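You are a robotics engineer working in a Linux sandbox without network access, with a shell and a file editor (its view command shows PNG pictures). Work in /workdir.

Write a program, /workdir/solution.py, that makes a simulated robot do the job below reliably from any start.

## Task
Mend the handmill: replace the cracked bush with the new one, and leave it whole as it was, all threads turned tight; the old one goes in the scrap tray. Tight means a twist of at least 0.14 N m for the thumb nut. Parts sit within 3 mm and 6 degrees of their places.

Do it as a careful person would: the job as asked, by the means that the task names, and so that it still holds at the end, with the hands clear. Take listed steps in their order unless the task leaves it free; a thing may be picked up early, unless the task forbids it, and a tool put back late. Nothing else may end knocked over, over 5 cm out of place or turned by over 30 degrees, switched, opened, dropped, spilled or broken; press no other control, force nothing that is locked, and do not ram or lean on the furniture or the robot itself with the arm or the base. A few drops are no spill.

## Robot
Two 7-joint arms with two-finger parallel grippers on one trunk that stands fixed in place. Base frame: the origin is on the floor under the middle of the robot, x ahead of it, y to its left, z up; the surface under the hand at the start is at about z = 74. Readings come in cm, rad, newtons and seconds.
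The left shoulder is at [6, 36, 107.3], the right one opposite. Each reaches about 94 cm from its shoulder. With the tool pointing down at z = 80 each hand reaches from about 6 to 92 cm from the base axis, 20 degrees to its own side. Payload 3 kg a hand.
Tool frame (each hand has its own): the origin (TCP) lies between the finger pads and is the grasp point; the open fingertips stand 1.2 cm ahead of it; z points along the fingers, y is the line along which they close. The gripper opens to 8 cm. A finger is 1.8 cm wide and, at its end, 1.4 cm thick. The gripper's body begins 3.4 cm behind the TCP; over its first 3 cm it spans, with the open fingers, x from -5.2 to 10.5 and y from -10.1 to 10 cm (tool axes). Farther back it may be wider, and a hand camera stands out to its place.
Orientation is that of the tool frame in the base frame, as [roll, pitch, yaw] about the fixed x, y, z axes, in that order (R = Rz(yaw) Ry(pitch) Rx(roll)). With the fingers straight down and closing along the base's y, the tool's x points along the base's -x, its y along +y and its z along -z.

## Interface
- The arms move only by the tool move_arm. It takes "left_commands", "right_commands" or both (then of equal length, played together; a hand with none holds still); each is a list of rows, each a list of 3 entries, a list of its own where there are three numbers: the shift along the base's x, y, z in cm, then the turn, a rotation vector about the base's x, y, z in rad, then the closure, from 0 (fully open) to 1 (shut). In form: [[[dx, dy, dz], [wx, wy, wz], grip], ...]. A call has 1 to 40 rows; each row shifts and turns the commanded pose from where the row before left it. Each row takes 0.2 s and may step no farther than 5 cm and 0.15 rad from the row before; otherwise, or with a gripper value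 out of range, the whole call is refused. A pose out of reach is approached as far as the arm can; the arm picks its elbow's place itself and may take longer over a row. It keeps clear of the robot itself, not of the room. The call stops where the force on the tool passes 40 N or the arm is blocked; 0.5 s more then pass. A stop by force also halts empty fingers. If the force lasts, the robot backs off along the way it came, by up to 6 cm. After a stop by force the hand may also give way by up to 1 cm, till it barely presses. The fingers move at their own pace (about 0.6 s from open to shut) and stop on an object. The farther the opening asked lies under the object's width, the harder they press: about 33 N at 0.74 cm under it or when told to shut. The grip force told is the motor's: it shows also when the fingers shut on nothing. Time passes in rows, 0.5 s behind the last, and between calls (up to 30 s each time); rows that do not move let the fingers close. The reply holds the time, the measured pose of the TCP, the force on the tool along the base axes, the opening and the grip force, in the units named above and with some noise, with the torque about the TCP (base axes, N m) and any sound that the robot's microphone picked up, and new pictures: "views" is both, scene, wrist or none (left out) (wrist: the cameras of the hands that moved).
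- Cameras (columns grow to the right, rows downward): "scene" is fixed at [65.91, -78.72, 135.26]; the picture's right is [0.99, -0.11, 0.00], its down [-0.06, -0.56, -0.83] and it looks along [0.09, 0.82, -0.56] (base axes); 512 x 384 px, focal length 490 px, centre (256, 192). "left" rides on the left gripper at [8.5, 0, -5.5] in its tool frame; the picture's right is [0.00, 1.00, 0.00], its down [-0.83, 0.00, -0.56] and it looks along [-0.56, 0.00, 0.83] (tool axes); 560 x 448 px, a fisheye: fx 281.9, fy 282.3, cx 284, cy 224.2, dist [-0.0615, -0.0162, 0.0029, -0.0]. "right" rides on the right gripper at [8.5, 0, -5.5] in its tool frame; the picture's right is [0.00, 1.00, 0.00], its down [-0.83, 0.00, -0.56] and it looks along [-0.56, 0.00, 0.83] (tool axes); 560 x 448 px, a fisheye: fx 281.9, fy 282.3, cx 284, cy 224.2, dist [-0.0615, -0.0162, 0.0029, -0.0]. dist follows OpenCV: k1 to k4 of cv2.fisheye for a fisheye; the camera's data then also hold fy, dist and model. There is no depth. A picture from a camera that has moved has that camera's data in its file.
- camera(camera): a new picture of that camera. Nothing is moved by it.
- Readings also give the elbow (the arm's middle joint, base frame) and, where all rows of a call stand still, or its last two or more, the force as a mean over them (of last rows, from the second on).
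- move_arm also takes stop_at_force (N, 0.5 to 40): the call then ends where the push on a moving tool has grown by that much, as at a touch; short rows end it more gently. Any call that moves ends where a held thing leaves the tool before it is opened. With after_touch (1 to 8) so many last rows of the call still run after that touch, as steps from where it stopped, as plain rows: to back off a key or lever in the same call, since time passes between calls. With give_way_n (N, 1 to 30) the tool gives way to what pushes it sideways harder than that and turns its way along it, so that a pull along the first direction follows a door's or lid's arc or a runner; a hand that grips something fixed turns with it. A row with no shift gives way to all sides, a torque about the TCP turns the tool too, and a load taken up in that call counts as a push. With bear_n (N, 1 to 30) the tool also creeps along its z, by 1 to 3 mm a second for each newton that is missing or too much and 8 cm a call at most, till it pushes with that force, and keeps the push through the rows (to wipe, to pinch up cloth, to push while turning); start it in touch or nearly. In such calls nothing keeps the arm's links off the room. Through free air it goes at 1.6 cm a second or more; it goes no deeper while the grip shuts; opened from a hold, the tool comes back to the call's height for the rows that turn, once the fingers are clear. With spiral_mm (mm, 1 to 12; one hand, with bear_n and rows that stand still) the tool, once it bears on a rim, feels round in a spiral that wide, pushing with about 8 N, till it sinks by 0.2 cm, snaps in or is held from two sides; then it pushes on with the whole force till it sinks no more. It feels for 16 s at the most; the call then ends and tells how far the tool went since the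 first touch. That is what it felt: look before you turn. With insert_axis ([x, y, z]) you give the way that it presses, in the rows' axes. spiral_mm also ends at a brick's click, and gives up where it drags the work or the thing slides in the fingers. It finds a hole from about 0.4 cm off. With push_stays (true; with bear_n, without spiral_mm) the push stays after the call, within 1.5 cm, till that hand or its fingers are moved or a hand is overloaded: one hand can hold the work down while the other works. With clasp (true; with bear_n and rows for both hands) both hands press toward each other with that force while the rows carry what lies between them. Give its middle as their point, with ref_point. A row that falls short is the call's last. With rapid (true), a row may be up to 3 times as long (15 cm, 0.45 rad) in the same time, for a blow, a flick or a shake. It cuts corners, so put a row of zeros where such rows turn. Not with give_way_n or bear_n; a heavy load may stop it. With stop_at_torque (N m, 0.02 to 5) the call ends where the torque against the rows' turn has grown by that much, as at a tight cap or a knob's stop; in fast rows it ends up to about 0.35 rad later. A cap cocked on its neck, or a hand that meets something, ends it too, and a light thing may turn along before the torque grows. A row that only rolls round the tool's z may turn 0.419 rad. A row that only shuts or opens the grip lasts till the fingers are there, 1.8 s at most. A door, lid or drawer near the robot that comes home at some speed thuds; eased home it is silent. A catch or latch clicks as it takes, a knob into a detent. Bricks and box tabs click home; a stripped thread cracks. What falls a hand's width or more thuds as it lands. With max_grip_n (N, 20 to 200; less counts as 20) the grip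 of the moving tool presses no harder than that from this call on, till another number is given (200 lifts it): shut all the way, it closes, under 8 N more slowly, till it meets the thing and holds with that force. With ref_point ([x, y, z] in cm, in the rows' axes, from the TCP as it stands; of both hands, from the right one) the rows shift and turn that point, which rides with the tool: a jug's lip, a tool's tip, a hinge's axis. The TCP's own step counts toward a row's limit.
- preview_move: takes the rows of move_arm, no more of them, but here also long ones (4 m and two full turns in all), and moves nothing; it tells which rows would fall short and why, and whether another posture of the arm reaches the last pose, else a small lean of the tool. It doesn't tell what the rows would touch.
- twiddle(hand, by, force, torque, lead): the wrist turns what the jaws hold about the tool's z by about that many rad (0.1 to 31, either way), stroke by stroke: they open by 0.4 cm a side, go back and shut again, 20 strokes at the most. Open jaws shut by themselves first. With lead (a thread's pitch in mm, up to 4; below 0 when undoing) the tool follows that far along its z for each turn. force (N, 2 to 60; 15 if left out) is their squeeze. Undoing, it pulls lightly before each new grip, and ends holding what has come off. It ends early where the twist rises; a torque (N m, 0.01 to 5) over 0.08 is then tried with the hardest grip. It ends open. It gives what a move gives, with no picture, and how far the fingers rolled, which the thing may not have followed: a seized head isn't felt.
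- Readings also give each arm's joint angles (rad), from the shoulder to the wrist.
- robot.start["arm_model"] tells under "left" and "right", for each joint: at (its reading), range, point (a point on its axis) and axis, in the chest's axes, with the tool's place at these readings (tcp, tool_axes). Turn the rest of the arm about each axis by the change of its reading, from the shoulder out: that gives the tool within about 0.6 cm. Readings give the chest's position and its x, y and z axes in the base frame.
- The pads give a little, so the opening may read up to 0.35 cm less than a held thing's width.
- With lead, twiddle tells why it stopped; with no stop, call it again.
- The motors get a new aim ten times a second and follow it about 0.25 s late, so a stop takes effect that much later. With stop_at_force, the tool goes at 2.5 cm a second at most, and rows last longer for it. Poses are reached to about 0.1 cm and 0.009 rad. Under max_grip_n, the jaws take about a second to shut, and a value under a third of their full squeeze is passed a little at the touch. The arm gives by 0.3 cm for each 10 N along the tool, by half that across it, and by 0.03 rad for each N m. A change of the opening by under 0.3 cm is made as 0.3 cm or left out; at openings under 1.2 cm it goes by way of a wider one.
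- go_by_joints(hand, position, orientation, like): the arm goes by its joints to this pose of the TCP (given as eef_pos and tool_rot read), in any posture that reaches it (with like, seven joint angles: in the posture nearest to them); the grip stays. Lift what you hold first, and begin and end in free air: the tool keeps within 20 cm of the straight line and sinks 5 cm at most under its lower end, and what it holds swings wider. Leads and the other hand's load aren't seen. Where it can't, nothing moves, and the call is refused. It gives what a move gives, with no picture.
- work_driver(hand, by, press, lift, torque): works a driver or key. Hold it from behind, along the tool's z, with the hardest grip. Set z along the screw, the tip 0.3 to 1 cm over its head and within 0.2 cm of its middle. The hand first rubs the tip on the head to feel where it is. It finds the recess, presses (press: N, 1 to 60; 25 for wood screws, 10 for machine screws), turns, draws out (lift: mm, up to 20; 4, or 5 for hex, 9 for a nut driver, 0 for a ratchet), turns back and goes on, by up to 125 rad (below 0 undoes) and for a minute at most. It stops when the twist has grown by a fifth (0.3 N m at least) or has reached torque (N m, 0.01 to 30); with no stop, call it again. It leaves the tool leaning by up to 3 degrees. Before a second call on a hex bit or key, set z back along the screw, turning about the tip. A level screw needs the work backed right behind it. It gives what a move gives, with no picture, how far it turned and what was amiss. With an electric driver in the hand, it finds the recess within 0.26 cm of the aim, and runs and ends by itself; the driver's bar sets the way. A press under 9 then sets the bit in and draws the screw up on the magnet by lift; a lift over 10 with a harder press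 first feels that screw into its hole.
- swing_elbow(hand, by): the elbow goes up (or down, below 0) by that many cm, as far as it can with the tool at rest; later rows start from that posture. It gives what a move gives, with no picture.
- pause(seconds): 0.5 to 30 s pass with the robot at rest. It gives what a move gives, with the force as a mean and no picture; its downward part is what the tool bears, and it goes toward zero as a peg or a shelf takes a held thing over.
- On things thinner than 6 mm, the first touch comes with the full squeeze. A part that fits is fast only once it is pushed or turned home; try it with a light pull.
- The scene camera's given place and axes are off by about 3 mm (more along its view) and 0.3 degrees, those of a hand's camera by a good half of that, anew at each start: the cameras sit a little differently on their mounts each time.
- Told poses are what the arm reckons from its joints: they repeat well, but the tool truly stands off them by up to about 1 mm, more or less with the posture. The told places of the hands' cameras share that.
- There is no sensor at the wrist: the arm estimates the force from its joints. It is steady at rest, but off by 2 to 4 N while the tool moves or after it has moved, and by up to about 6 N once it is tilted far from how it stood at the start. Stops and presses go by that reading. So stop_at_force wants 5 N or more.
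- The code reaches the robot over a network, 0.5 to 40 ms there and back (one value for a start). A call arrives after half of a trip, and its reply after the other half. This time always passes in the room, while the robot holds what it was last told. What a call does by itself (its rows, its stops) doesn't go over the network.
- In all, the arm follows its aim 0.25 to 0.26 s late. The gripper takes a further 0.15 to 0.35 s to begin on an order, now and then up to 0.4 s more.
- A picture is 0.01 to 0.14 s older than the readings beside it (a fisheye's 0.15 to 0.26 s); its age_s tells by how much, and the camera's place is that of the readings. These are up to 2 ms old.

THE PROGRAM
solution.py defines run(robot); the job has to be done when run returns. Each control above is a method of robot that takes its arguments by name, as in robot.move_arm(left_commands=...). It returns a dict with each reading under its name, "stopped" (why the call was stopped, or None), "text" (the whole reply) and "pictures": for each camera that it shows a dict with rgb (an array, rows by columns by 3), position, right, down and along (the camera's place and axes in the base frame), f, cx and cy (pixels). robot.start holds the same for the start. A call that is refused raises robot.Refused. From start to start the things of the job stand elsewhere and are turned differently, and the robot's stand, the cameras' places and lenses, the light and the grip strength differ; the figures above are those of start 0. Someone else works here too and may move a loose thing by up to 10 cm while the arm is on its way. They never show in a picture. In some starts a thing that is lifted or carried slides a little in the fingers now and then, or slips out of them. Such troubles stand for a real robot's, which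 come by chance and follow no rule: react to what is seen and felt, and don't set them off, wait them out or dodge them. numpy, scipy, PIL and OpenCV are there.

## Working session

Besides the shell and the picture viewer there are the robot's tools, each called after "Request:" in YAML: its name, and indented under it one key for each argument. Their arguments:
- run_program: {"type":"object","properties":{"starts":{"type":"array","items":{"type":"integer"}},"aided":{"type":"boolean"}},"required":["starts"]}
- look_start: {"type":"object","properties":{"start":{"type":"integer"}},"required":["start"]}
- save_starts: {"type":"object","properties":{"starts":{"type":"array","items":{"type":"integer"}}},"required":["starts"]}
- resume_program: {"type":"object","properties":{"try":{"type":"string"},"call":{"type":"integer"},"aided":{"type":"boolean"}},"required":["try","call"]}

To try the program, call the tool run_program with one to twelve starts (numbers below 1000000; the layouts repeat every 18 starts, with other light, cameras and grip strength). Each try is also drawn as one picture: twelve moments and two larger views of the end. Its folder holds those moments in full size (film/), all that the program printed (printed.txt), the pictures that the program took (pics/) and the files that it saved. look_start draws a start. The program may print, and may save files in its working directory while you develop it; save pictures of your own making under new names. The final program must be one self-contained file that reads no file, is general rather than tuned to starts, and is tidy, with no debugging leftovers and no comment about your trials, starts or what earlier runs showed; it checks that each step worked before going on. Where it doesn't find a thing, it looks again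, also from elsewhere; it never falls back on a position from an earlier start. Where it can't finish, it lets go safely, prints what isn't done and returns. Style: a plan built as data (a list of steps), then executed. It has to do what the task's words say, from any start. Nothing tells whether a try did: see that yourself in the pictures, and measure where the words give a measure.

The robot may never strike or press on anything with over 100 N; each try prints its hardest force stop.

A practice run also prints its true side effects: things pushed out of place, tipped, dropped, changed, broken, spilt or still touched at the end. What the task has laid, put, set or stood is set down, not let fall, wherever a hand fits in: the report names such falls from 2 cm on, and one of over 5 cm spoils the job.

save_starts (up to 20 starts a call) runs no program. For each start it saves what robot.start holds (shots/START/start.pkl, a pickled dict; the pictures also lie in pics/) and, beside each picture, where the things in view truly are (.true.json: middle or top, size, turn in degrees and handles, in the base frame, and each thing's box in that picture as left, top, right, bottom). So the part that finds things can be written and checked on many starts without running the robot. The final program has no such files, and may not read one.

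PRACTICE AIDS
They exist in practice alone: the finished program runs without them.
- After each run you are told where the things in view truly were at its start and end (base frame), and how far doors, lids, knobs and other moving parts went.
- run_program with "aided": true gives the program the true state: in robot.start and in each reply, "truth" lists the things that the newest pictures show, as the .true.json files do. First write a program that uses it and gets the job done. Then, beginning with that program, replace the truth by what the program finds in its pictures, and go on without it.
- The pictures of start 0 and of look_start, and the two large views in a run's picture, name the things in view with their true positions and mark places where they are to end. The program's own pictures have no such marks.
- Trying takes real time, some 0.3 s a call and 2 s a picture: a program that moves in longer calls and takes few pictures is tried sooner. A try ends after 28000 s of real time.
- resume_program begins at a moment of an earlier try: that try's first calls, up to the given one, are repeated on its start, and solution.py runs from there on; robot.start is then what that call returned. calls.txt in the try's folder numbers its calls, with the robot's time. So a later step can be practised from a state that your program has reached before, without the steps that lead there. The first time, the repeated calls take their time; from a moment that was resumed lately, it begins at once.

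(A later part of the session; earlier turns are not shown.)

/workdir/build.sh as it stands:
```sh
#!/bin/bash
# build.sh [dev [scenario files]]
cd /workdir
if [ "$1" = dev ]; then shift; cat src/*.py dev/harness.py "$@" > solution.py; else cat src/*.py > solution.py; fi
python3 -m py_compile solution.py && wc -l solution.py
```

```bash
cd /workdir && cat src/a_shapes.py src/e_scene.py
```

```text
"""Mends the handmill: swaps its cracked bush for the new one and puts it together again.

Lengths are in cm and angles in degrees. Parts are found by their colours, then measured by
fitting the edges of their shapes to pictures from the hand cameras.
"""
import functools
import itertools
import math
from collections import namedtuple

import cv2
import numpy as np
from scipy import ndimage
from scipy.spatial.transform import Rotation

TABLE = 74.0
UP = np.array([0.0, 0.0, 1.0])


# ---------------------------------------------------------------- geometry

def unit(v):
    return v / np.maximum(np.linalg.norm(v, axis=-1, keepdims=True), 1e-9)


def wrap(angle):
    return (angle + 180.0) % 360.0 - 180.0


def heading(v):
    return math.degrees(math.atan2(v[1], v[0]))


def towards(angle):
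    return np.array([math.cos(math.radians(angle)), math.sin(math.radians(angle)), 0.0])


def angle_between(a, b):
    return math.degrees(math.acos(np.clip(unit(a) @ unit(b), -1.0, 1.0)))


def turn(vector):
    return Rotation.from_rotvec(vector, degrees=True).as_matrix()


def yawed(angle):
    c, s = math.cos(math.radians(angle)), math.sin(math.radians(angle))
    return np.array([[c, -s, 0.0], [s, c, 0.0], [0.0, 0.0, 1.0]])


def turn_onto(a, b):
    """The shortest turn that takes direction a to direction b."""
    axis = np.cross(a, b)
    return turn(angle_between(a, b) * (unit(axis) if np.linalg.norm(axis) > 1e-6 else np.eye(3)[0]))


def frame(origin=(0, 0, 0), axes=np.eye(3)):
    pose = np.eye(4)
    pose[:3, :3], pose[:3, 3] = axes, origin
    return pose


def inverse(pose):
    return frame(-pose[:3, :3].T @ pose[:3, 3], pose[:3, :3].T)


def apply(pose, points):
    return np.asarray(points, float) @ pose[:3, :3].T + pose[:3, 3]


def lean(pose):
    """How far a pose's z axis stands off the vertical."""
    return angle_between(pose[:3, 2], UP)


def level_distance(a, b):
    return np.linalg.norm((np.asarray(a) - b)[..., :2], axis=-1)


def grid(reach, step):
    """Level offsets that fill a disc."""
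    ticks = np.arange(-round(reach / step), round(reach / step) + 1) * step
    return np.array([(x, y, 0.0) for x in ticks for y in ticks if math.hypot(x, y) <= reach + 1e-6])


# ---------------------------------------------------------------- shapes

class Solid:
    """An upright drum (one half width) or block (two) in the frame of a part."""

    def __init__(self, half, low, high, x=0.0, y=0.0):
        self.round = np.isscalar(half)
        self.half = np.append(np.broadcast_to(half, 2), (high - low) / 2)
        self.middle = np.array([x, y, (low + high) / 2])

    def distance(self, points):
        q = np.abs(points - self.middle)
        if self.round:
            q = np.stack([np.hypot(q[:, 0], q[:, 1]), q[:, 2]], 1) - self.half[1:]
        else:
            q = q - self.half
        return np.linalg.norm(np.maximum(q, 0), axis=1) + np.minimum(q.max(axis=1), 0)

    def hides(self, eye, points, shrink):
        """Which of the points lie behind this solid as seen from the eye."""
        half, start = self.half - shrink, eye - self.middle
        ray = points - eye + 1e-9
        ends = np.sort([(-half - start) / ray, (half - start) / ray], axis=0)
        enter, leave = ends[0].max(axis=1), ends[1].min(axis=1)
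        if self.round:
            a, b = (ray[:, :2] ** 2).sum(axis=1), ray[:, :2] @ start[:2]
            root = np.sqrt(np.maximum(b * b - a * (start[:2] @ start[:2] - half[0] ** 2), 0))
            enter, leave = np.maximum(enter, (-b - root) / a), np.minimum(leave, (-b + root) / a)
        return np.maximum(enter, 0) < np.minimum(leave, 1)

    def lowest(self, pose):
        slope = np.abs(pose[2, :3])
        if self.round:
            slope = np.array([math.hypot(*slope[:2]), 0.0, slope[2]])
        return apply(pose, self.middle)[2] - slope @ self.half

    def skin(self, step=0.6):
        ticks = [np.linspace(-h, h, int(2 * h / step) + 2) for h in self.half]
        q = np.array(list(itertools.product(*ticks)))
        q = q[np.isclose(np.abs(q), self.half).any(axis=1)]
        if self.round:
            radius = np.abs(q[:, :2]).max(axis=1, keepdims=True)
            q[:, :2] = unit(q[:, :2]) * radius
        return q + self.middle


def ring(radius, z, shade=0, x=0.0):
    """Edge points of a circle: rows of place, direction and shade (1: darker inside, 0: either)."""
    a = np.linspace(0, 2 * math.pi, int(14 + 9 * radius), endpoint=False)
    c, s, zero = np.cos(a), np.sin(a), np.zeros_like(a)
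    return np.stack([x + radius * c, radius * s, z + zero, -s, c, zero, shade + zero], 1)


def line(start, end, shade=0):
    start, end = np.array(start, float), np.array(end, float)
    count = int(3 + 2 * np.linalg.norm(end - start))
    return np.array([[*(start + (end - start) * (i + 0.5) / count), *unit(end - start), shade]
                     for i in range(count)])


def rectangle(half_x, half_y, z, shade=0, corner=0.0):
    sides = [((half_x, corner - half_y), (half_x, half_y - corner)),
             ((half_x - corner, half_y), (corner - half_x, half_y))]
    return np.vstack([line((s * a[0], s * a[1], z), (s * b[0], s * b[1], z), shade)
                      for a, b in sides for s in (1, -1)])


class Shape:
    """A part with its origin under its middle: the solids it fills and the edges it shows."""

    def __init__(self, solids, edges=(), flanks=()):
        self.solids, self.flanks = solids, flanks
        self.fixed_edges = np.vstack(edges) if edges else np.zeros((0, 7))
        self.height = max(s.middle[2] + s.half[2] for s in solids)
        self.middle = solids[0].middle

    def skin(self):
        return np.vstack([s.skin() for s in self.solids] + [self.fixed_edges[:, :3]])

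    def lowest(self, pose):
        return min(s.lowest(pose) for s in self.solids)

    def distance(self, points):
        return np.min([s.distance(points) for s in self.solids], axis=0)

    def hides(self, eye, points, shrink=0.0):
        return np.any([s.hides(eye, points, shrink) for s in self.solids], axis=0)

    def edges(self, eye):
        """The edges that face the eye, with the outlines of the round flanks."""
        found = [self.fixed_edges]
        for radius, low, high, x in self.flanks:
            away = eye[:2] - (x, 0)
            spread = math.degrees(math.acos(min(1.0, radius / max(np.linalg.norm(away), 1e-6))))
            for side in (-spread, spread):
                foot = towards(heading(away) + side) * radius + (x, 0, 0)
                found.append(line(foot + low * UP, foot + high * UP))
        found = np.vstack(found)
        return found[~self.hides(eye, found[:, :3], shrink=0.04)]


PLATEAU = 5.0
NUT_SEAT = 9.9
THREAD_START = 10.7
SPINDLE_TIP = 11.2
PITCH = 0.125
PEG_OFFSET = 4.2
TRAY_FLOOR = 0.4

BED = Shape([Solid(9.0, 0, 3.6), Solid(5.9, 3.6, PLATEAU), Solid(0.4, PLATEAU, SPINDLE_TIP)],
            [ring(8.98, 4.37, 1), ring(8.05, 4.73, 1)])
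RUNNER = Shape([Solid(5.45, 0, 4.2), Solid((1.12, 4.17), 4.2, 4.8), Solid(1.05, 4.2, 10.9, x=PEG_OFFSET)],
               [ring(5.57, 3.78), ring(3.06, 4.21, 1), ring(0.435, 4.8), rectangle(1.12, 4.17, 4.8)],
               [(1.05, 4.6, 10.2, PEG_OFFSET)])
RUNNER_STONE = Shape(RUNNER.solids[:1], [ring(5.57, 3.78), ring(3.06, 4.21, 1)])
RUNNER_WOOD = Shape(RUNNER.solids[1:])
NUT = Shape([Solid(1.43, 0.74, 2.1), Solid(0.95, 0, 0.74)],
            [ring(1.43, 2.1), ring(1.43, 0.74), ring(0.95, 0), ring(0.395, 2.1), ring(0.395, 0)],
            [(1.43, 0.74, 2.1, 0), (0.95, 0, 0.74, 0)])
BUSH = Shape([Solid(1.243, 0, 3.6)],
             [ring(1.243, 3.6), ring(1.243, 0), ring(0.42, 3.6), ring(0.42, 0)],
             [(1.243, 0, 3.6, 0)])
TRAY = Shape([Solid((5.7, 4.2), 0, TRAY_FLOOR)], [rectangle(5.95, 4.46, 2.15, corner=0.8)])
TRAY_BULK = Shape([Solid((6.0, 4.5), 0, 2.2)])
TRAY_OPENING = np.array([(x, y, 2.0) for x in np.linspace(-5.2, 5.2, 14) for y in np.linspace(-3.7, 3.7, 10)])


@functools.lru_cache(maxsize=None)
def hand_shape(gap, whole=True):
    """The gripper in its tool frame; if not whole, only what its own camera can see of it."""
    solids = [Solid((2.0, 10.4), -10.0, -3.35)]
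    for side in (1, -1):
        solids += [Solid((0.9, 0.7), -0.8, 1.2, y=side * (gap / 2 + 0.7)),
                   Solid((1.1, 1.2), -3.4, -0.6, y=side * (gap / 2 + 1.4))]
    if whole:
        solids += [Solid((1.8, 1.8), -10.0, -4.5, x=-3.6), Solid((4.7, 2.8), -11.0, -4.7, x=6.5),
                   Solid(6.5, -28.0, -10.0)]
    return Shape(solids)


# grip: where the fingers take the standing part; seat: its height above the table on the spindle;
# mouth: how far above its foot its bore begins; rests: the leans that it can come to rest in on the
# table; leans: further ones on the uneven mill.
Part = namedtuple('Part', 'shape grip width seat mouth rests leans')
PARTS = {
    'thumb nut': Part(NUT, (0, 0, 1.55), 2.8, THREAD_START, 0.0, (0, 56, 90, 180), (30, 135)),
    'runner': Part(RUNNER, (PEG_OFFSET, 0, 8.2), 2.1, PLATEAU, 3.6, (0,), (12, 24)),
    'cracked bush': Part(BUSH, (0, 0, 3.2), 2.4, PLATEAU, 0.0, (0, 90), (25, 50, 70)),
    'new bush': Part(BUSH, (0, 0, 3.2), 2.4, PLATEAU, 0.0, (0, 90), (25, 50, 70)),
}
SHAPES = {'bed': BED, 'tray': TRAY, **{name: part.shape for name, part in PARTS.items()}}


# ---------------------------------------------------------------- what is known of the table

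GOOD_FIT, SURE_FIT = 0.5, 0.65
NO_SHIFT = np.zeros((1, 3))
CLUTTER_HEIGHT = 28.0
CAMERA = np.array([8.5, 0.0, -5.5])


def resting(shape, axes, place):
    """The pose of a shape that rests with these axes on a level surface, its middle over the place."""
    pose = frame(place - axes @ shape.middle, axes)
    return raised(pose, place[2] - shape.lowest(pose))


def settled(name, pose):
    """The pose that a part comes to rest in when it is let go on a level surface."""
    shape, axis = SHAPES[name], pose[:3, 2]
    slant = min(PARTS[name].rests, key=lambda rest: abs(rest - lean(pose)))
    axes = turn_onto(axis, yawed(heading(axis)) @ turn([0, slant, 0]) @ UP) @ pose[:3, :3]
    return resting(shape, axes, np.array([*apply(pose, shape.middle)[:2], shape.lowest(pose)]))


def flipped(bush):
    """The same bush with its other end taken for its top."""
    return bush @ frame(BUSH.height * UP, turn([180, 0, 0]))


class Scene:
    """The table, and where the things on it were last seen. A part in a hand has no pose here."""

    def __init__(self):
        self.poses, self.missing, self.runner_yaw = {}, set(), None
        self.room = np.zeros(CELLS.shape[:2])
        self.fence = np.zeros((0, 3))

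    def forget(self):
        self.poses, self.missing, self.runner_yaw = {}, set(), None

    def things(self, *but):
        return [Thing(SHAPES[name], pose) for name, pose in self.poses.items()
                if name not in but and name not in self.missing]

    def cloud(self, *but):
        return np.vstack([np.zeros((0, 3))] + [apply(pose, shape.skin) for shape, pose in self.things(*but)])

    def top(self):
        """The height that nothing of the job stands out above."""
        return max(self.cloud()[:, 2].max(initial=TABLE), self.floor())

    def floor(self):
        """How low a hand may go: not among the things while a tall one is missing."""
        return TABLE + (PLATEAU + RUNNER.height + 2.0 if self.missing & {'bed', 'runner'} else 0.0)

    def on_axis(self, height, yaw=0.0):
        return frame(self.poses['bed'][:3, 3] + height * UP, yawed(yaw))

    def in_tray(self, points, margin):
        if 'tray' not in self.poses or 'tray' in self.missing:
            return np.zeros(np.shape(points)[:-1], bool)
        inside = np.abs(apply(inverse(self.poses['tray']), points)[..., :2]) < TRAY_BULK.solids[0].half[:2] - margin
        return inside.all(axis=-1)

    def place_of(self, name):
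        """Where a part is: on the spindle, elsewhere on the mill, in the tray or on the table."""
        pose = self.poses[name]
        middle = apply(pose, SHAPES[name].middle)
        off_axis = level_distance(middle, self.poses['bed'][:3, 3])
        if off_axis < 0.6 and lean(pose) < 10:
            return 'spindle'
        if SHAPES[name].lowest(pose) > TABLE + 2.5 or off_axis < 9:
            return 'mill'
        return 'tray' if self.in_tray(middle, 0.5) else 'table'

    def stack(self):
        return [name for name in PARTS if name in self.poses and self.place_of(name) == 'spindle']

    def ground(self, points):
        """The height above the table of what a small part would lie on at these places."""
        height = TRAY_FLOOR * self.in_tray(points, 0.0)
        off_axis = level_distance(points, self.poses['bed'][:3, 3])
        height = np.select([off_axis < 5.9, off_axis < 9.0], [PLATEAU, 4.2], height)
        if 'runner' in self.poses and 'runner' not in self.missing:
            runner = self.poses['runner'][:3, 3]
            height = np.where(level_distance(points, runner) < 5.4, runner[2] - TABLE + 4.2, height)
        return height

    def put(self, name, pose):
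        """Notes a pose; what sits on the bed's spindle goes along with it."""
        if name == 'bed' and name in self.poses:
            for part in self.stack():
                self.poses[part] = pose @ inverse(self.poses['bed']) @ self.poses[part]
        self.poses[name] = pose
        self.missing.discard(name)

    def chart_table(self, views):
        charts = [Chart(view, 0.0, self.things()) for view in views]
        table = table_top(charts)
        taken = clutter(charts, table) if self.poses else np.zeros(table.shape, bool)
        self.room = distances(taken | ~table)
        border = CELLS[taken & (distances(~taken) < 0.8)][::3]
        self.fence = np.vstack([border + height * UP for height in np.arange(0, CLUTTER_HEIGHT, 2.0)])

    def find_bed(self, views):
        places = dark_rounds([Chart(view, 4.5) for view in views], self.room > 6)
        if not places:
            return None
        return best_fit(BED, [frame(places[0])], views, grid(5, 0.3), [0.5, 0.5, 0, 0, 0, 0], (), reaches=(3, 2))[0]

    def find_tray(self, views):
        patches = [red_patch(Chart(view, 1.5), self.room > 2) for view in views]
        patches = [patch for patch in patches if patch is not None]
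        if not patches:
            return None
        pose, share = best_fit(TRAY, patches, views, grid(1.5, 0.3), [1, 1, 0, 0, 0, 8], self.things('tray'))
        return pose if share > 0.4 else None

    def turn_runner(self, pose, views, doubt):
        """The runner's pose from that of its round stone: finds which way its peg points."""
        guesses = [pose @ frame(axes=yawed(yaw)) for yaw in range(0, 360, 6)]
        return best_fit(RUNNER, guesses, views, NO_SHIFT, doubt, self.things('runner'), keep=4)

    def spots(self, views, name, near):
        """Places that show wood or brass where none is known to be; the plainest and nearest first."""
        height = self.ground(CELLS) + 1.5 if name != 'runner' else np.maximum(self.ground(CELLS), 4.8)
        in_tray = self.in_tray(CELLS, 1.3)
        coloured = [Thing({RUNNER: RUNNER_WOOD, TRAY: TRAY_BULK}.get(shape, shape), pose)
                    for shape, pose in self.things(name) if shape is not BED]
        total, count = 0.0, 0
        for view in views:
            chart = Chart(view, height, self.things(name))
            behind = view.on_level(view.project(chart.points), TABLE).reshape(-1, 3)
            plain = distances(~view.shows(behind, coloured).reshape(in_tray.shape)) > 1.0
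            usable = chart.open & (plain | in_tray) & (self.room[cell_of(behind)].reshape(plain.shape) > 2)
            total, count = total + ndimage.maximum_filter(warm_spots(chart, usable, in_tray), 3), count + usable
        merit = ndimage.gaussian_filter(total / np.maximum(count, 1), 1.0)
        merit *= np.minimum(self.room / 8, 1) / (1 + (level_distance(CELLS, near) / 45) ** 2)
        return [CELLS[cell] + height[cell] * UP for cell in peaks(merit, 0.02, 6, 8)]

    def identify(self, name, place, views):
        """How a part lies that the views show near the place: its pose and the share of its edges met."""
        part, others = PARTS[name], self.things(name)
        shape, reach, step = (RUNNER_STONE, 6.0, 0.35) if name == 'runner' else (part.shape, 1.8, 0.18)
        off_axis = level_distance(place, self.poses['bed'][:3, 3])
        floors = {float(self.ground(place + shift)) for shift in grid(reach, reach)}
        floors |= {floor + 0.6 for floor in floors if floor > 1 and name != 'runner'}
        guesses = [resting(shape, yawed(yaw) @ turn([0, slant, 0]), np.array([*place[:2], TABLE + floor]))
                   for floor in floors for slant in (part.rests + part.leans if floor > 1 else part.rests)
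                   for yaw in (range(0, 360, 45 if name == 'runner' else 15) if slant % 180 else [0])]
        if off_axis < 4 + reach:
            guesses.append(self.on_axis(part.seat))
        doubt = [0.3, 0.3, 0.3, 10, 10, 0]
        pose, share = best_fit(shape, guesses, views, grid(reach, step), doubt, others, keep=8, reaches=(6, 4, 3, 2, 2))
        if shape is BUSH and lean(pose) > 90:
            pose = flipped(pose)
        return self.turn_runner(pose, views, [0.2, 0.2, 0.2, 3, 3, 4]) if name == 'runner' else (pose, share)

    def levelled(self, name, pose):
        """The pose set upright on what it stands on, where it nearly is so."""
        foot = pose[:3, 3]
        on_axis = level_distance(foot, self.poses['bed'][:3, 3]) < 0.6
        height = TABLE + (PARTS[name].seat if on_axis else self.ground(foot) * (name != 'runner'))
        if lean(pose) < 6 and abs(foot[2] - height) < 0.3:
            return frame([*foot[:2], height], turn_onto(pose[:3, 2], UP) @ pose[:3, :3])
        return pose

    def measure(self, name, view, others=()):
        """The pose of a thing that is about where it was, and the share of its edges met."""
        pose = self.poses[name]
        slant = 0 if lean(pose) < 0.5 else 4
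        doubt = [0.3, 0.3, 0.2 * bool(slant), slant, slant, 4 * (name in ('runner', 'tray'))]
        others = [*self.things(name), *others]
        pose, share = best_fit(SHAPES[name], [pose], [view], grid(1.0, 0.125), doubt, others)
        return pose, float(shows_tray(view, pose, others)) if name == 'tray' else share

    def is_credible(self, name, pose, views):
        """Whether the part is well seen, lies inside no other thing, and is dark only if it is the cracked bush."""
        middle, others = apply(pose, SHAPES[name].middle), self.things(name)
        if sum(len(outline(SHAPES[name], pose, view, others)[0]) for view in views) < 40:
            return False
        if level_distance(middle, self.poses['bed'][:3, 3]) > 2 and any(
                shape.distance(apply(inverse(at), [middle]))[0] < 0.3 for shape, at in others):
            return False
        if SHAPES[name] is not BUSH:
            return True
        bright = np.mean([np.median(tones_at(view, middle + grid(0.9, 0.3))[:, 0]) for view in views])
        return (bright < -0.75) == (name == 'cracked bush')

    def free_spots(self, name, start, shoulders):
        """Places on the bare table to set a part down at: (cost, place), the best first."""
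        places = CELLS[::4, ::4].reshape(-1, 3)
        room, radius = self.room[cell_of(places)], SHAPES[name].solids[0].half[0]
        cost = 0.5 * level_distance(places, start) + 1.5 * np.maximum(20 - room, 0) + 999 * (room < 9)
        for other, pose in self.poses.items():
            if other == name or (other in PARTS and self.place_of(other) != 'table'):
                continue
            reach = radius + SHAPES[other].solids[0].half[0] + 10 * (other in self.missing)
            rim = level_distance(places, pose[:3, 3]) - reach
            cost += 1.5 * np.maximum(12 - rim, 0) + 999 * (rim < 4)
            if level_distance(start, pose[:3, 3]) > reach + 3:
                passing = np.min([level_distance(start + share * (places - start), pose[:3, 3])
                                  for share in np.linspace(0, 1, 12)], axis=0)
                cost += 3 * np.clip(reach + 3 - passing, 0, 5)
        for shoulder in shoulders:
            cost += 1.5 * np.maximum(np.abs(level_distance(places, shoulder) - 60) - 12, 0)
        chosen = []
        for i in np.argsort(cost)[:150]:
            if cost[i] < 999 and all(level_distance(places[i], place) > 5 for _, place in chosen):
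                chosen.append((cost[i], places[i]))
        return chosen[:8]
```

```bash
cd /workdir && cat src/b_view.py src/c_find.py; cat dev/harness.py
```

```text
# ---------------------------------------------------------------- pictures

Thing = namedtuple('Thing', 'shape pose')


class View:
    """A picture and its camera. The mount (a shift and a turn) corrects the camera's told place."""

    def __init__(self, picture, mount=None, hand=None):
        u, _, vt = np.linalg.svd(np.array([picture['right'], picture['down'], picture['along']], float))
        self.told = frame(picture['position'], (u @ vt).T)
        self.mount = np.zeros(6) if mount is None else mount
        self.hand = hand
        self.focal = np.array([picture['f'], picture.get('fy', picture['f'])])
        self.centre = np.array([picture['cx'], picture['cy']])
        self.fisheye = picture['dist'] if picture.get('model') == 'fisheye' else None
        self.rgb = cv2.GaussianBlur(np.asarray(picture['rgb'], np.float32), (0, 0), 0.7)

    @property
    def pose(self):
        return self.told @ frame(self.mount[:3], turn(self.mount[3:]))

    def project(self, points):
        q = apply(inverse(self.pose), points)
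        if self.fisheye is None:
            return q[..., :2] / np.maximum(q[..., 2:], 1e-3) * self.focal + self.centre
        angle = np.minimum(np.arctan2(np.linalg.norm(q[..., :2], axis=-1, keepdims=True), q[..., 2:]), 1.5)
        bent = angle * np.polyval([*self.fisheye[::-1], 1.0], angle ** 2)
        return unit(q[..., :2]) * bent * self.focal + self.centre

    def on_level(self, pixels, height):
        """Where the rays through these pixels meet a level plane."""
        flat = (np.asarray(pixels, float) - self.centre) / self.focal
        if self.fisheye is not None:
            angle = bent = np.linalg.norm(flat, axis=-1, keepdims=True)
            for _ in range(12):
                angle = np.minimum(bent / np.polyval([*self.fisheye[::-1], 1.0], angle ** 2), 1.5)
            flat = unit(flat) * np.tan(angle)
        rays = np.concatenate([flat, np.ones_like(flat[..., :1])], -1) @ self.pose[:3, :3].T
        return self.pose[:3, 3] + rays * (height - self.pose[2, 3]) / np.minimum(rays[..., 2:], -0.05)

    def shows(self, points, things=()):
        """Which points lie in the picture and behind neither the hand nor one of the things."""
        pixels = self.project(points)
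        seen = ((pixels > 3) & (pixels < np.array(self.rgb.shape[1::-1]) - 4)).all(axis=1)
        if self.fisheye is not None:
            seen &= np.linalg.norm((pixels - self.centre) / self.focal, axis=1) < 0.96
        for thing in [*things, *([self.hand] if self.hand else [])]:
            local = inverse(thing.pose)
            seen &= ~thing.shape.hides(apply(local, self.pose[:3, 3]), apply(local, points))
        return seen

    def colours(self, pixels):
        flat = pixels.reshape(-1, 2)
        found = [ndimage.map_coordinates(self.rgb[..., c], flat.T[::-1], order=1, mode='nearest') for c in range(3)]
        return np.stack(found, 1).reshape(*pixels.shape[:-1], 3)


# ---------------------------------------------------------------- fitting shapes to edges

OPPONENT = np.array([[0.45, 0.4, 0.15], [1.3, -1.3, 0.0], [0.0, 0.7, -0.7]]).T


def contrast(inner, outer, shade):
    """How much of an edge there is between two colours; 1 is a plain one."""
    change = (outer - inner) @ OPPONENT / (0.5 * (outer + inner) @ OPPONENT[:, :1] + 25.0) / 0.12
    return np.where(change[..., 0] * shade >= 0, np.linalg.norm(change, axis=-1), 0.0)


def outline(shape, pose, view, others):
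    """The shape's edges that a view shows: places in the shape's frame, normals in the picture, shades."""
    edges = shape.edges(apply(inverse(pose), view.pose[:3, 3]))
    edges = edges[view.shows(apply(pose, edges[:, :3]), others)]
    points = apply(pose, edges[:, :3])
    along = unit(view.project(points + 0.05 * edges[:, 3:6] @ pose[:3, :3].T) - view.project(points))
    return edges[:, :3], np.stack([-along[:, 1], along[:, 0]], 1), edges[:, 6]


def nearest_edges(view, pixels, normals, shades, reach):
    """For each point, how far along its normal the picture's edge lies, and how plain it is."""
    steps = np.arange(-reach - 1.5, reach + 1.6, 0.5)
    aside = np.array([-1.5, 0.0, 1.5])[:, None, None, None] * (normals @ [[0, 1], [-1, 0]])[:, None]
    colours = view.colours(pixels[:, None] + steps[:, None] * normals[:, None] + aside).mean(axis=0)
    level = np.broadcast_to(colours.mean(axis=1, keepdims=True), colours[:, 4:].shape)
    half = (colours[:, 4:] - colours[:, :-4]) / 2
    strength = contrast(level - half, level + half, shades[:, None])
    before, peak, after, steps = strength[:, :-2], strength[:, 1:-1], strength[:, 2:], steps[3:-3]
    merit = ((peak >= before) & (peak > after)) * np.minimum(peak, 1.5) * np.exp(-(steps / reach) ** 2)
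    best = np.arange(len(pixels)), merit.argmax(axis=1)
    bend = np.maximum(2 * peak[best] - before[best] - after[best], 1e-6)
    offsets = steps[best[1]] + 0.25 * np.clip((after[best] - before[best]) / bend, -1, 1)
    return offsets, np.minimum(peak[best], 1.0) * (merit[best] > 0)


def nudged(shape, pose, step):
    """The pose shifted along, and turned about, its own axes through the shape's middle."""
    return pose @ frame(shape.middle + step[:3], turn(step[3:6])) @ frame(-shape.middle)


def fit(shape, pose, views, doubt, others=(), mount_doubt=None, reaches=(6, 4, 3, 2, 2)):
    """Draws a pose onto the edges in the views; returns it with the share of its edges that were met.

    doubt tells how far the three shifts and three turns may be off. With mount_doubt, the mount
    that the views share is fitted too.
    """
    mount = views[0].mount
    doubt = np.concatenate([doubt, np.zeros(6) if mount_doubt is None else mount_doubt])
    free = np.flatnonzero(doubt)
    state = np.concatenate([np.zeros(6), mount])

    def pixels(trial, seen):
        mount[:] = trial[6:]
        moved = nudged(shape, pose, trial)
        return [view.project(apply(moved, points)) for view, (points, _, _) in zip(views, seen)]

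    for reach in reaches:
        seen = [outline(shape, nudged(shape, pose, state), view, others) for view in views]
        normals = np.vstack([s[1] for s in seen])
        if len(normals) < 15:
            return pose, 0.0
        now = pixels(state, seen)
        offsets, plain = np.hstack([nearest_edges(view, at, *s[1:], reach) for view, at, s in zip(views, now, seen)])
        slopes = np.stack([((np.vstack(pixels(state + 0.01 * np.eye(12)[i], seen)) - np.vstack(now)) * normals)
                           .sum(axis=1) / 0.01 for i in free], 1)
        step = np.zeros(len(free))
        for _ in range(6):
            weights = 0.5 * plain ** 2 / (1 + ((offsets - slopes @ step) / (0.25 * reach)) ** 2) ** 2
            step = np.linalg.solve(slopes.T @ (weights[:, None] * slopes) + np.diag(doubt[free] ** -2.0),
                                   slopes.T @ (weights * offsets) - state[free] / doubt[free] ** 2)
        state[free] += step
        mount[:] = state[6:]
    met = plain * np.exp(-(offsets - slopes @ step) ** 2 / 2)
    return nudged(shape, pose, state), float(met.mean())


def scan(shape, pose, views, shifts, others=(), width=1.5):
    """For each shift of the pose, how plain the edges are that the shape's outline would lie on."""
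    total, count = np.zeros(len(shifts)), 0
    for view in views:
        points, normals, shades = outline(shape, pose, view, others)
        pixels = view.project(apply(pose, points) + shifts[:, None])
        strength = contrast(view.colours(pixels - width * normals), view.colours(pixels + width * normals), shades)
        total, count = total + np.minimum(strength / 1.5, 1.0).sum(axis=1), count + len(points)
    return total / max(count, 15)


# ---------------------------------------------------------------- finding things by colour

CELL = 0.5
CELLS = np.stack(np.meshgrid(np.arange(20, 130, CELL), np.arange(-75, 75, CELL), [TABLE], indexing='ij'), -1)[:, :, 0]


def cell_of(point):
    index = np.round((np.asarray(point)[..., :2] - CELLS[0, 0, :2]) / CELL).astype(int)
    return tuple(np.moveaxis(np.clip(index, 0, np.array(CELLS.shape[:2]) - 1), -1, 0))


def distances(mask):
    """For each cell, how far it is to the nearest marked one."""
    return ndimage.distance_transform_edt(~mask) * CELL if mask.any() else np.full(mask.shape, 999.0)


def solid_part(mask, radius):
    """The mask without its specks and thin strips."""
    return distances(distances(~mask) > radius) <= radius


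def largest(mask):
    labels, count = ndimage.label(mask)
    return labels == 1 + np.argmax(np.bincount(labels.ravel())[1:]) if count else mask


def disc_sum(values, radius):
    disc = cv2.getStructuringElement(cv2.MORPH_ELLIPSE, (2 * int(radius / CELL) + 1,) * 2)
    return cv2.filter2D(values.astype(float), -1, disc.astype(float))


def peaks(values, least, apart, most):
    top = (values == ndimage.maximum_filter(values, int(apart / CELL))) & (values > least)
    return sorted(map(tuple, np.argwhere(top)), key=lambda cell: -values[cell])[:most]


def tones(colours):
    """Brightness, redness and yellowness, as logarithms."""
    red, green, blue = np.moveaxis(np.log(colours + 8.0), -1, 0)
    return np.stack([red, red - green, green - blue], -1)


class Chart:
    """A view laid out over the table's cells, its tones taken against those of the table."""

    def __init__(self, view, height, things=()):
        self.view, self.points = view, CELLS + np.multiply.outer(height, UP)
        flat = self.points.reshape(-1, 3)
        self.seen = view.shows(flat).reshape(CELLS.shape[:2])
        self.open = distances(~view.shows(flat, things).reshape(CELLS.shape[:2])) > 0.8
        found = tones(view.colours(view.project(self.points)))
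        middle = self.open & (np.abs(CELLS[..., 0] - 65) < 25) & (np.abs(CELLS[..., 1]) < 40)
        self.table_tone = np.median(found[middle] if middle.any() else found.reshape(-1, 3), axis=0)
        self.bright, self.red, self.yellow = np.moveaxis(found - self.table_tone, -1, 0)
        bright, red, yellow = (ndimage.gaussian_filter(t, 1.0) for t in (self.bright, self.red, self.yellow))
        self.bare = largest(solid_part(self.seen & (bright > -1.0) & (np.abs(red) < 0.07) & (yellow > -0.25), 1.5))


def table_top(charts):
    """The cells within the outline of the table."""
    bare = np.any([chart.bare for chart in charts], axis=0)
    top = np.zeros(bare.shape, np.uint8)
    if bare.any():
        cv2.fillConvexPoly(top, cv2.convexHull(np.argwhere(bare)[:, ::-1].astype(np.int32)), 1)
    return top > 0


def clutter(charts, table):
    """The cells under and behind large things that are no part of the job."""
    bare = np.any([chart.bare for chart in charts], axis=0)
    return solid_part(np.any([chart.open for chart in charts], axis=0) & ~bare & table, 2.5)


def dark_rounds(charts, allowed):
    """Places of discs as wide as the bed stone that are darker than the bare table around them."""
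    merit = 0.0
    for chart in charts:
        bare, light, seen = (disc_sum(values, 15.0) - disc_sum(values, 10.0)
                             for values in (chart.bare, chart.bare * chart.bright, chart.seen))
        dark = disc_sum(chart.seen * chart.bright, 8.5) / disc_sum(np.ones(allowed.shape), 8.5)
        merit = merit + np.clip(light / np.maximum(bare, 1) - dark, 0, 1) * (bare / np.maximum(seen, 300)) ** 2
    return [CELLS[cell] for cell in peaks(merit * allowed / len(charts), 0.1, 15, 3)]


def red_patch(chart, allowed):
    """The pose of the largest red patch, or None."""
    patch = largest(chart.seen & allowed & (chart.red > 0.4))
    if patch.sum() * CELL ** 2 < 40:
        return None
    corners = cv2.boxPoints(cv2.minAreaRect(CELLS[patch][:, :2].astype(np.float32)))
    long_side = max(corners[1] - corners[0], corners[2] - corners[1], key=np.linalg.norm)
    return frame([*corners.mean(axis=0), TABLE], yawed(heading(long_side)))


def tones_at(view, points):
    """The tones that the view shows at these points, against those of the table."""
    return tones(view.colours(view.project(points))) - Chart(view, 0.0).table_tone


def shows_tray(view, pose, others):
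    """Whether the view is red wherever it shows the inside of a tray in this pose."""
    points = apply(pose, TRAY_OPENING)
    points = points[view.shows(points, others)]
    return len(points) > 10 and np.mean(tones_at(view, points)[:, 1] > 0.25) > 0.9


def warm_spots(chart, usable, in_tray):
    """A map of small spots of wood or brass: redder than table and stone, less red than the tray."""
    red = np.where(in_tray, np.median(chart.red[in_tray]) - chart.red - 0.2, chart.red) if in_tray.any() else chart.red
    red = np.where(usable, np.clip(red, -0.03, 0.25), 0.0)
    around = cv2.medianBlur((red * 500 + 100).astype(np.uint8), 27) / 500 - 0.2
    return ndimage.gaussian_filter(np.where(usable, red - around, 0.0), 1.5)


def best_fit(shape, guesses, views, shifts, doubt, others, keep=3, reaches=(5, 3, 2, 2)):
    """Scans each guess over the shifts and fits the likeliest ones; returns the best pose and its share."""
    scanned = []
    for guess in guesses:
        merits = scan(shape, guess, views, shifts, others)
        scanned.append((merits.max(), frame(shifts[merits.argmax()]) @ guess))
    scanned.sort(key=lambda found: -found[0])
    fits = [fit(shape, pose, views, doubt, others, reaches=reaches) for _, pose in scanned[:keep]]
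    return max(fits, key=lambda found: found[1])


# ======================= dev harness =======================
import time, pickle, traceback
np.set_printoptions(precision=2, suppress=True, linewidth=220)
_LOG = open('log.txt', 'w'); _S = dict(clock=0.0, truth={}, n=0); _REC = []
_NAMES = {'bed': 'bed stone', 'runner': 'runner stone', 'tray': 'scrap tray'}
_print = print
def log(*a): _print('%6.1f' % _S['clock'], '#%d' % _S['n'], *a, file=_LOG, flush=True)
def print(*a):
    log('>>>', *a)
    if a[0] == '   ' or a[0].startswith(('Not', 'Done')): _print('%.0f' % _S['clock'], *[str(x)[:45].strip() for x in a])
def _note(r):
    t = r.get('truth')
    if r.get('pictures'):
        _S['fresh'] = set()
        for x in t or []:
            if 'centre' in x: _S['truth'][x['name']] = x; _S['fresh'].add(x['name'])
    if 'clock' in r: _S['clock'] = r['clock']
class _Robot:
    def __init__(s, r): s._r = r; s.start = r.start; s.Refused = r.Refused; _note(r.start)
    def __getattr__(s, k):
        def call(**kw):
            r = getattr(s._r, k)(**kw); _S['n'] += 1; _note(r)
            if k == 'move_arm':
                h = 'left' if 'left_commands' in kw else 'right'
                extra = [x for x in r['text'].split('\n') if not x.startswith(('left_', 'right_', 'clock', 'chest', 'pictures')) and 'joints allow' not in x and x != r['stopped']]
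                log('     mv', h[0], len(kw[h + '_commands']), {a: b for a, b in kw.items() if 'comm' not in a} or '', r[h + '_eef_pos'], 'F', r[h + '_wrist_force'], 'Tz', r[h + '_ft_torque'][2], 'gap', r[h + '_finger_gap'], (r['stopped'] or '')[:100], extra or '')
            if k == 'go_by_joints': log('UNWIND', kw['hand'], r[kw['hand'] + '_joint angles'], r[kw['hand'] + '_eef_pos'], r['stopped'])
            if k == 'preview_move' and 'every' not in r['text']: log('     preview', r['text'][:160])
            return r
        return call
def _vs(name, pose):
    t = _S['truth'].get(_NAMES.get(name, name))
    if t is None or pose is None: return ''
    c = apply(pose, [0, 0, {'bed': 5.6, 'tray': 1.1, 'runner': 5.45}.get(name, SHAPES[name].height / 2)])
    return 'est %s lean %.1f yaw %.0f | err %s tilt %s yaw %s%s' % (c, lean(pose), heading(pose[:3, 0]), c - t['centre'], t['tilt'], t['yaw'], '' if t['name'] in _S['fresh'] else ' (stale)')
def _tool(t): return '%s yaw %.0f slant %.0f%s' % (t[:3, 3], wrap(heading(t[:3, 1]) - 90), angle_between(t[:3, 2], -UP), ' camdown' if t[2, 0] < -0.02 else '')
def _hook(cls, name, tell):
    f = getattr(cls, name); static = isinstance(cls.__dict__[name], staticmethod)
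    def g(*a, **k):
        t0 = time.process_time(); r = f(*a, **k); dt = time.process_time() - t0
        m = tell(r, *a, **k)
        if m is not None: log(name, m, '(%.1fs)' % dt if dt > 1 else '')
        return r
    setattr(cls, name, staticmethod(g) if static else g)
_bf = best_fit
def best_fit(*a, **k):
    r = _bf(*a, **k); _S['share'] = r[1]; return r
_look = Arm.look
def _look2(s):
    v = _look(s); v.n = _S['n']
    _REC.append(dict(n=_S['n'], side=s.side, mount=s.mount.copy(), tool=s.pose, gap=s.gap, poses=dict(_J[0].scene.poses), missing=set(_J[0].scene.missing), load=_J[0].load and (_J[0].load.name, _J[0].load.pose), truth={k: _S['truth'][k] for k in _S['fresh']}))
    return v
Arm.look = _look2
_J = []; _init = Job.__init__
def _init2(s, r): _init(s, r); _J.append(s)
Job.__init__ = _init2
_hook(Scene, 'measure', lambda r, s, n, *a: '%s q%.2f %s' % (n, r[1], _vs(n, r[0])))
_hook(Scene, 'identify', lambda r, s, n, p, v: '%s at %s q%.2f %s' % (n, p, r[1], _vs(n, r[0])))
_hook(Scene, 'spots', lambda r, s, v, n, near: '%s %s' % (n, [p.round(0).tolist() for p in r]))
_hook(Scene, 'find_bed', lambda r, *a: _vs('bed', r)); _hook(Scene, 'find_tray', lambda r, *a: _vs('tray', r))
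_hook(Scene, 'turn_runner', lambda r, *a: 'q%.2f %s' % (r[1], _vs('runner', r[0])))
_hook(Job, 'measure_bed', lambda r, s, a: '%s %s %d views %s' % (a.side, a.mount, len(r or []), _vs('bed', s.scene.poses['bed'])))
_hook(Job, 'measure_load', lambda r, s: '%s q%.2f inhand %s %s' % (s.load.name, _S['share'], s.load.pose[:3, 3], _vs(s.load.name, s.load.arm.pose @ s.load.pose)))
_hook(Job, 'slow_stroke', lambda r, a, m, o: '%s %s mean %.2f force %s' % (r[0], r[1], r[1].mean(), a.reading('finger_force')))
_hook(Scene, 'is_credible', lambda r, *a: None if r else 'NO'); _hook(Job, 'nut_height', lambda r, s, a: '%.2f q%.2f %s' % (r, _S['share'], _vs('thumb nut', s.scene.poses['thumb nut'])))
_hook(Job, 'choose', lambda r, s, o: str(r and (r[0].side, _tool(r[1].tool) + ' cost %.0f' % r[1].cost if isinstance(r[1], Grip) else _tool(r[1]))))
_pd = Job.put_down
def _pd2(s, g, t):
    log('put_down', s.load.name, g, t[:3, 3], 'lean %.0f' % lean(t)); return _pd(s, g, t)
Job.put_down = _pd2
_hook(Planner, 'route', lambda r, s, a, g, l=None: '%s to %s top %.1f q %s' % (a.side, _tool(g), max(p[2, 3] for p in r), a.reading('joint angles')[:3]))
_run = run
def run(robot):
    try: (globals().get('scenario') or _run)(_Robot(robot))
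    except Exception: log(traceback.format_exc()); _print(traceback.format_exc()[-600:])
    finally:
        sc = _J[0].scene
        pickle.dump(dict(rec=_REC, room=sc.room.astype(np.float16), fence=sc.fence.astype(np.float16)), open('rec.pkl', 'wb')); _LOG.close()
```

```bash
cd /workdir && ./build.sh dev
```

```text
1784 solution.py
```

Request:
run_program:
  starts: [108,109,110,111,112,115,120,121,122,123,124,125]

```text
start 108: the program ran to its end; ended at 605 s after 236 calls; force stops 0; side effects: none; picture: runs/016_start108/film.png
truly, at the start (base frame, cm): bed stone middle [78.9, -14.6, 79.6], turned -36.0 degrees; new bush middle [72.4, -31.6, 75.8], turned 96.0 degrees; runner stone middle [78.9, -14.6, 84.5], turned 114.0 degrees; thumb nut middle [78.9, -14.6, 84.9], turned -36.0 degrees; cracked bush middle [78.9, -14.6, 80.8], turned -36.0 degrees; scrap tray top [89.0, 16.6, 74.4], turned -59.0 degrees; scrap tray middle [89.0, 16.6, 75.1], turned -59.0 degrees
truly, at the end (base frame, cm): bed stone middle [78.9, -14.7, 79.6], turned -36.0 degrees; new bush middle [78.8, -14.7, 80.8], turned 112.0 degrees; runner stone middle [78.9, -14.6, 84.5], turned 113.0 degrees; thumb nut middle [78.9, -14.7, 84.9], turned -76.0 degrees; cracked bush middle [89.2, 16.7, 76.2], turned -19.0 degrees; scrap tray top [89.0, 16.6, 74.4], turned -59.0 degrees
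369  the thumb nut is not where it was
605 Done: the handmill is mended.

start 109: the program ran to its end; ended at 623 s after 265 calls; force stops 0; side effects: none; picture: runs/016_start109/film.png
truly, at the start (base frame, cm): bed stone middle [81.0, -11.9, 79.6], turned -88.0 degrees; new bush middle [58.2, -12.3, 75.8], turned 137.0 degrees; runner stone middle [81.0, -11.9, 84.5], turned 62.0 degrees; thumb nut middle [81.0, -11.9, 84.9], turned -88.0 degrees; cracked bush middle [81.0, -11.9, 80.8], turned -88.0 degrees; scrap tray top [70.2, 7.0, 74.4], turned -92.0 degrees; scrap tray middle [70.2, 7.0, 75.1], turned -92.0 degrees
truly, at the end (base frame, cm): bed stone middle [80.9, -11.8, 79.6], turned -88.0 degrees; new bush middle [80.9, -11.9, 80.8], turned 129.0 degrees; runner stone middle [80.8, -11.8, 84.5], turned 62.0 degrees; thumb nut middle [80.9, -11.8, 84.9], turned -27.0 degrees; cracked bush middle [69.9, 7.0, 76.2], turned -81.0 degrees; scrap tray top [70.2, 7.0, 74.4], turned -92.0 degrees
390  the thumb nut is not where it was
623 Done: the handmill is mended.

start 110: the program ran to its end; ended at 523 s after 202 calls; force stops 0; side effects: none; picture: runs/016_start110/film.png
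truly, at the start (base frame, cm): bed stone middle [70.1, -18.6, 79.6], turned -118.0 degrees; new bush middle [88.5, -11.3, 75.8], turned -85.0 degrees; runner stone middle [70.1, -18.6, 84.5], turned 32.0 degrees; thumb nut middle [70.1, -18.6, 84.9], turned -118.0 degrees; cracked bush middle [70.1, -18.6, 80.8], turned -118.0 degrees; scrap tray top [67.6, 9.2, 74.4], turned -83.0 degrees; scrap tray middle [67.6, 9.2, 75.1], turned -83.0 degrees
truly, at the end (base frame, cm): bed stone middle [70.1, -18.6, 79.6], turned -119.0 degrees; new bush middle [70.1, -18.7, 80.8], turned 94.0 degrees; runner stone middle [70.1, -18.7, 84.5], turned 31.0 degrees; thumb nut middle [70.1, -18.6, 84.9], turned -33.0 degrees; cracked bush middle [67.6, 9.1, 76.2], turned -97.0 degrees; scrap tray top [67.6, 9.2, 74.4], turned -83.0 degrees
523 Done: the handmill is mended.

start 111: the program ran to its end; ended at 775 s after 290 calls; force stops 0; side effects: none; picture: runs/016_start111/film.png
truly, at the start (base frame, cm): bed stone middle [80.0, -6.7, 79.6], turned -37.0 degrees; new bush middle [79.9, -29.2, 75.8], turned 115.0 degrees; runner stone middle [80.0, -6.7, 84.5], turned 113.0 degrees; thumb nut middle [80.0, -6.7, 84.9], turned -37.0 degrees; cracked bush middle [80.0, -6.7, 80.8], turned -37.0 degrees; scrap tray top [86.1, 17.4, 74.4], turned -70.0 degrees
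truly, at the end (base frame, cm): bed stone middle [79.9, -6.9, 79.6], turned -37.0 degrees; new bush middle [79.9, -6.9, 80.8], turned 135.0 degrees; runner stone middle [79.9, -6.8, 84.5], turned 113.0 degrees; thumb nut middle [79.9, -6.9, 84.9], turned -84.0 degrees; cracked bush middle [87.0, 16.6, 76.2], turned -34.0 degrees; scrap tray top [86.1, 17.4, 74.4], turned -70.0 degrees
325  the runner is not where it was
535  the thumb nut slipped out of the fingers
775 Done: the handmill is mended.

start 112: the program ran to its end; ended at 567 s after 207 calls; force stops 0; side effects: none; picture: runs/016_start112/film.png
truly, at the start (base frame, cm): bed stone middle [75.2, -1.4, 79.6], turned -123.0 degrees; new bush middle [74.5, -21.4, 75.8], turned -21.0 degrees; runner stone middle [75.2, -1.4, 84.5], turned 27.0 degrees; thumb nut middle [75.2, -1.4, 84.9], turned -123.0 degrees; cracked bush middle [75.2, -1.4, 80.8], turned -123.0 degrees; scrap tray top [72.9, 23.0, 74.4], turned -124.0 degrees; scrap tray middle [72.9, 23.0, 75.1], turned -124.0 degrees
truly, at the end (base frame, cm): bed stone middle [75.2, -1.4, 79.6], turned -124.0 degrees; new bush middle [75.2, -1.4, 80.8], turned -9.0 degrees; runner stone middle [75.2, -1.3, 84.5], turned 27.0 degrees; thumb nut middle [75.2, -1.4, 84.9], turned -50.0 degrees; cracked bush middle [73.0, 22.8, 76.2], turned -105.0 degrees; scrap tray top [72.9, 23.0, 74.4], turned -124.0 degrees
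567 Done: the handmill is mended.

start 115: the program ran to its end; ended at 556 s after 208 calls; force stops 0; side effects: none; picture: runs/016_start115/film.png
truly, at the start (base frame, cm): bed stone middle [76.7, -5.9, 79.6], turned -126.0 degrees; new bush middle [78.1, -22.3, 75.8], turned 40.0 degrees; runner stone middle [76.7, -5.9, 84.5], turned 24.0 degrees; thumb nut middle [76.7, -5.9, 84.9], turned -126.0 degrees; cracked bush middle [76.7, -5.9, 80.8], turned -126.0 degrees; scrap tray top [90.3, 16.1, 74.4], turned -58.0 degrees
truly, at the end (base frame, cm): bed stone middle [76.6, -5.9, 79.6], turned -125.0 degrees; runner stone middle [76.7, -5.8, 84.5], turned 25.0 degrees; thumb nut middle [76.6, -5.9, 84.9], turned -29.0 degrees; cracked bush middle [88.5, 17.6, 76.2], turned -110.0 degrees; scrap tray top [90.3, 16.1, 74.4], turned -58.0 degrees
556 Done: the handmill is mended.

start 120: the program ran to its end; ended at 596 s after 224 calls; force stops 0; side effects: none; picture: runs/016_start120/film.png
truly, at the start (base frame, cm): bed stone middle [78.0, -6.5, 79.6], turned -117.0 degrees; new bush middle [58.9, -18.6, 75.8], turned 97.0 degrees; runner stone middle [78.0, -6.5, 84.5], turned 33.0 degrees; thumb nut middle [78.0, -6.5, 84.9], turned -117.0 degrees; cracked bush middle [78.0, -6.5, 80.8], turned -117.0 degrees; scrap tray top [87.7, 15.3, 74.4], turned -74.0 degrees
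truly, at the end (base frame, cm): bed stone middle [78.0, -6.6, 79.6], turned -117.0 degrees; new bush middle [78.0, -6.7, 80.8], turned 104.0 degrees; runner stone middle [78.1, -6.6, 84.5], turned 34.0 degrees; thumb nut middle [78.0, -6.6, 84.9], turned -49.0 degrees; cracked bush middle [87.3, 17.2, 76.2], turned -100.0 degrees; scrap tray top [87.7, 15.3, 74.4], turned -74.0 degrees
324  the runner is not where it was
596 Done: the handmill is mended.

start 121: the program ran to its end; ended at 528 s after 195 calls; force stops 0; side effects: none; picture: runs/016_start121/film.png
truly, at the start (base frame, cm): bed stone middle [72.3, -15.6, 79.6], turned -83.0 degrees; new bush middle [63.9, -35.0, 75.8], turned 105.0 degrees; runner stone middle [72.3, -15.6, 84.5], turned 67.0 degrees; thumb nut middle [72.3, -15.6, 84.9], turned -83.0 degrees; cracked bush middle [72.3, -15.6, 80.8], turned -83.0 degrees; scrap tray top [81.3, 6.8, 74.4], turned -103.0 degrees; scrap tray middle [81.3, 6.8, 75.1], turned -103.0 degrees
truly, at the end (base frame, cm): bed stone middle [72.2, -15.6, 79.6], turned -84.0 degrees; new bush middle [72.1, -15.7, 80.8], turned 130.0 degrees; runner stone middle [72.2, -15.6, 84.5], turned 67.0 degrees; thumb nut middle [72.2, -15.6, 84.9], turned -21.0 degrees; cracked bush middle [80.9, 4.8, 76.2], turned 126.0 degrees; scrap tray top [81.3, 6.8, 74.4], turned -103.0 degrees
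528 Done: the handmill is mended.

start 122: the program ran to its end; ended at 569 s after 223 calls; force stops 0; side effects: none; picture: runs/016_start122/film.png
truly, at the start (base frame, cm): bed stone middle [75.9, -8.8, 79.6], turned -76.0 degrees; new bush middle [85.8, -30.1, 75.8], turned 127.0 degrees; runner stone middle [75.9, -8.8, 84.5], turned 74.0 degrees; thumb nut middle [75.9, -8.8, 84.9], turned -76.0 degrees; cracked bush middle [75.9, -8.8, 80.8], turned -76.0 degrees; scrap tray top [69.3, 19.9, 74.4], turned -106.0 degrees; scrap tray middle [69.3, 19.9, 75.1], turned -106.0 degrees
truly, at the end (base frame, cm): bed stone middle [76.0, -8.8, 79.6], turned -76.0 degrees; new bush middle [75.9, -8.8, 80.8], turned 148.0 degrees; runner stone middle [76.0, -8.8, 84.5], turned 74.0 degrees; thumb nut middle [76.0, -8.8, 84.9], turned -33.0 degrees; cracked bush middle [68.9, 17.9, 76.2], turned 101.0 degrees; scrap tray top [69.3, 19.9, 74.4], turned -106.0 degrees
338  the thumb nut is not where it was
569 Done: the handmill is mended.

start 123: the program ran to its end; ended at 750 s after 269 calls; force stops 0; side effects: none; picture: runs/016_start123/film.png
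truly, at the start (base frame, cm): bed stone middle [82.9, -12.2, 79.6], turned -123.0 degrees; new bush middle [60.0, -13.4, 75.8], turned 45.0 degrees; runner stone middle [82.9, -12.2, 84.5], turned 27.0 degrees; thumb nut middle [82.9, -12.2, 84.9], turned -123.0 degrees; cracked bush middle [82.9, -12.2, 80.8], turned -123.0 degrees; scrap tray top [71.8, 14.1, 74.4], turned -85.0 degrees; scrap tray middle [71.8, 14.1, 75.1], turned -85.0 degrees
truly, at the end (base frame, cm): bed stone middle [82.9, -12.3, 79.6], turned -123.0 degrees; new bush middle [82.8, -12.4, 80.8], turned 38.0 degrees; runner stone middle [83.0, -12.4, 84.5], turned 28.0 degrees; thumb nut middle [82.9, -12.3, 84.9], turned -59.0 degrees; cracked bush middle [71.8, 14.0, 76.2], turned -101.0 degrees; scrap tray top [71.8, 14.1, 74.4], turned -85.0 degrees
750 Done: the handmill is mended.

start 124: the program ran to its end; ended at 310 s after 121 calls; force stops 0; side effects: none; picture: runs/016_start124/film.png
truly, at the start (base frame, cm): bed stone middle [76.4, -4.0, 79.6], turned -74.0 degrees; new bush middle [91.6, -25.6, 75.8], turned -179.0 degrees; runner stone middle [76.4, -4.0, 84.5], turned 76.0 degrees; thumb nut middle [76.4, -4.0, 84.9], turned -74.0 degrees; cracked bush middle [76.4, -4.0, 80.8], turned -74.0 degrees; scrap tray top [64.8, 16.1, 74.4], turned -127.0 degrees; scrap tray middle [64.8, 16.1, 75.1], turned -127.0 degrees
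truly, at the end (base frame, cm): bed stone middle [76.4, -4.0, 79.6], turned -74.0 degrees; new bush middle [91.6, -25.6, 75.8], turned -179.0 degrees; runner stone middle [76.4, -4.0, 84.5], turned 76.0 degrees; thumb nut middle [76.4, -4.0, 84.9], turned -74.0 degrees; cracked bush middle [76.4, -4.0, 80.8], turned -74.0 degrees; scrap tray top [64.8, 16.1, 74.4], turned -127.0 degrees
176  the tray is not where it was
194  the tray is not where it was
211  the tray is not where it was
229  the tray is not where it was
246  the tray is not where it was
264  the tray is not where it was
281  the tray is not where it was
299  the tray is not where it was
310 Not done: unscrew the thumb nut; lay the thumb nut asid

start 125: the program ran to its end; ended at 532 s after 200 calls; force stops 0; side effects: none; picture: runs/016_start125/film.png
truly, at the start (base frame, cm): bed stone middle [68.4, -20.6, 79.6], turned -84.0 degrees; new bush middle [57.4, -36.8, 75.8], turned -178.0 degrees; runner stone middle [68.4, -20.6, 84.5], turned 66.0 degrees; thumb nut middle [68.4, -20.6, 84.9], turned -84.0 degrees; cracked bush middle [68.4, -20.6, 80.8], turned -84.0 degrees; scrap tray top [77.5, 7.8, 74.4], turned -94.0 degrees
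truly, at the end (base frame, cm): bed stone middle [68.5, -20.6, 79.6], turned -84.0 degrees; new bush middle [68.6, -20.6, 80.8], turned -164.0 degrees; runner stone middle [68.6, -20.6, 84.5], turned 66.0 degrees; thumb nut middle [68.5, -20.6, 84.9], turned -40.0 degrees; cracked bush middle [77.4, 5.8, 76.2], turned 81.0 degrees; scrap tray top [77.5, 7.8, 74.4], turned -94.0 degrees
532 Done: the handmill is mended.
```

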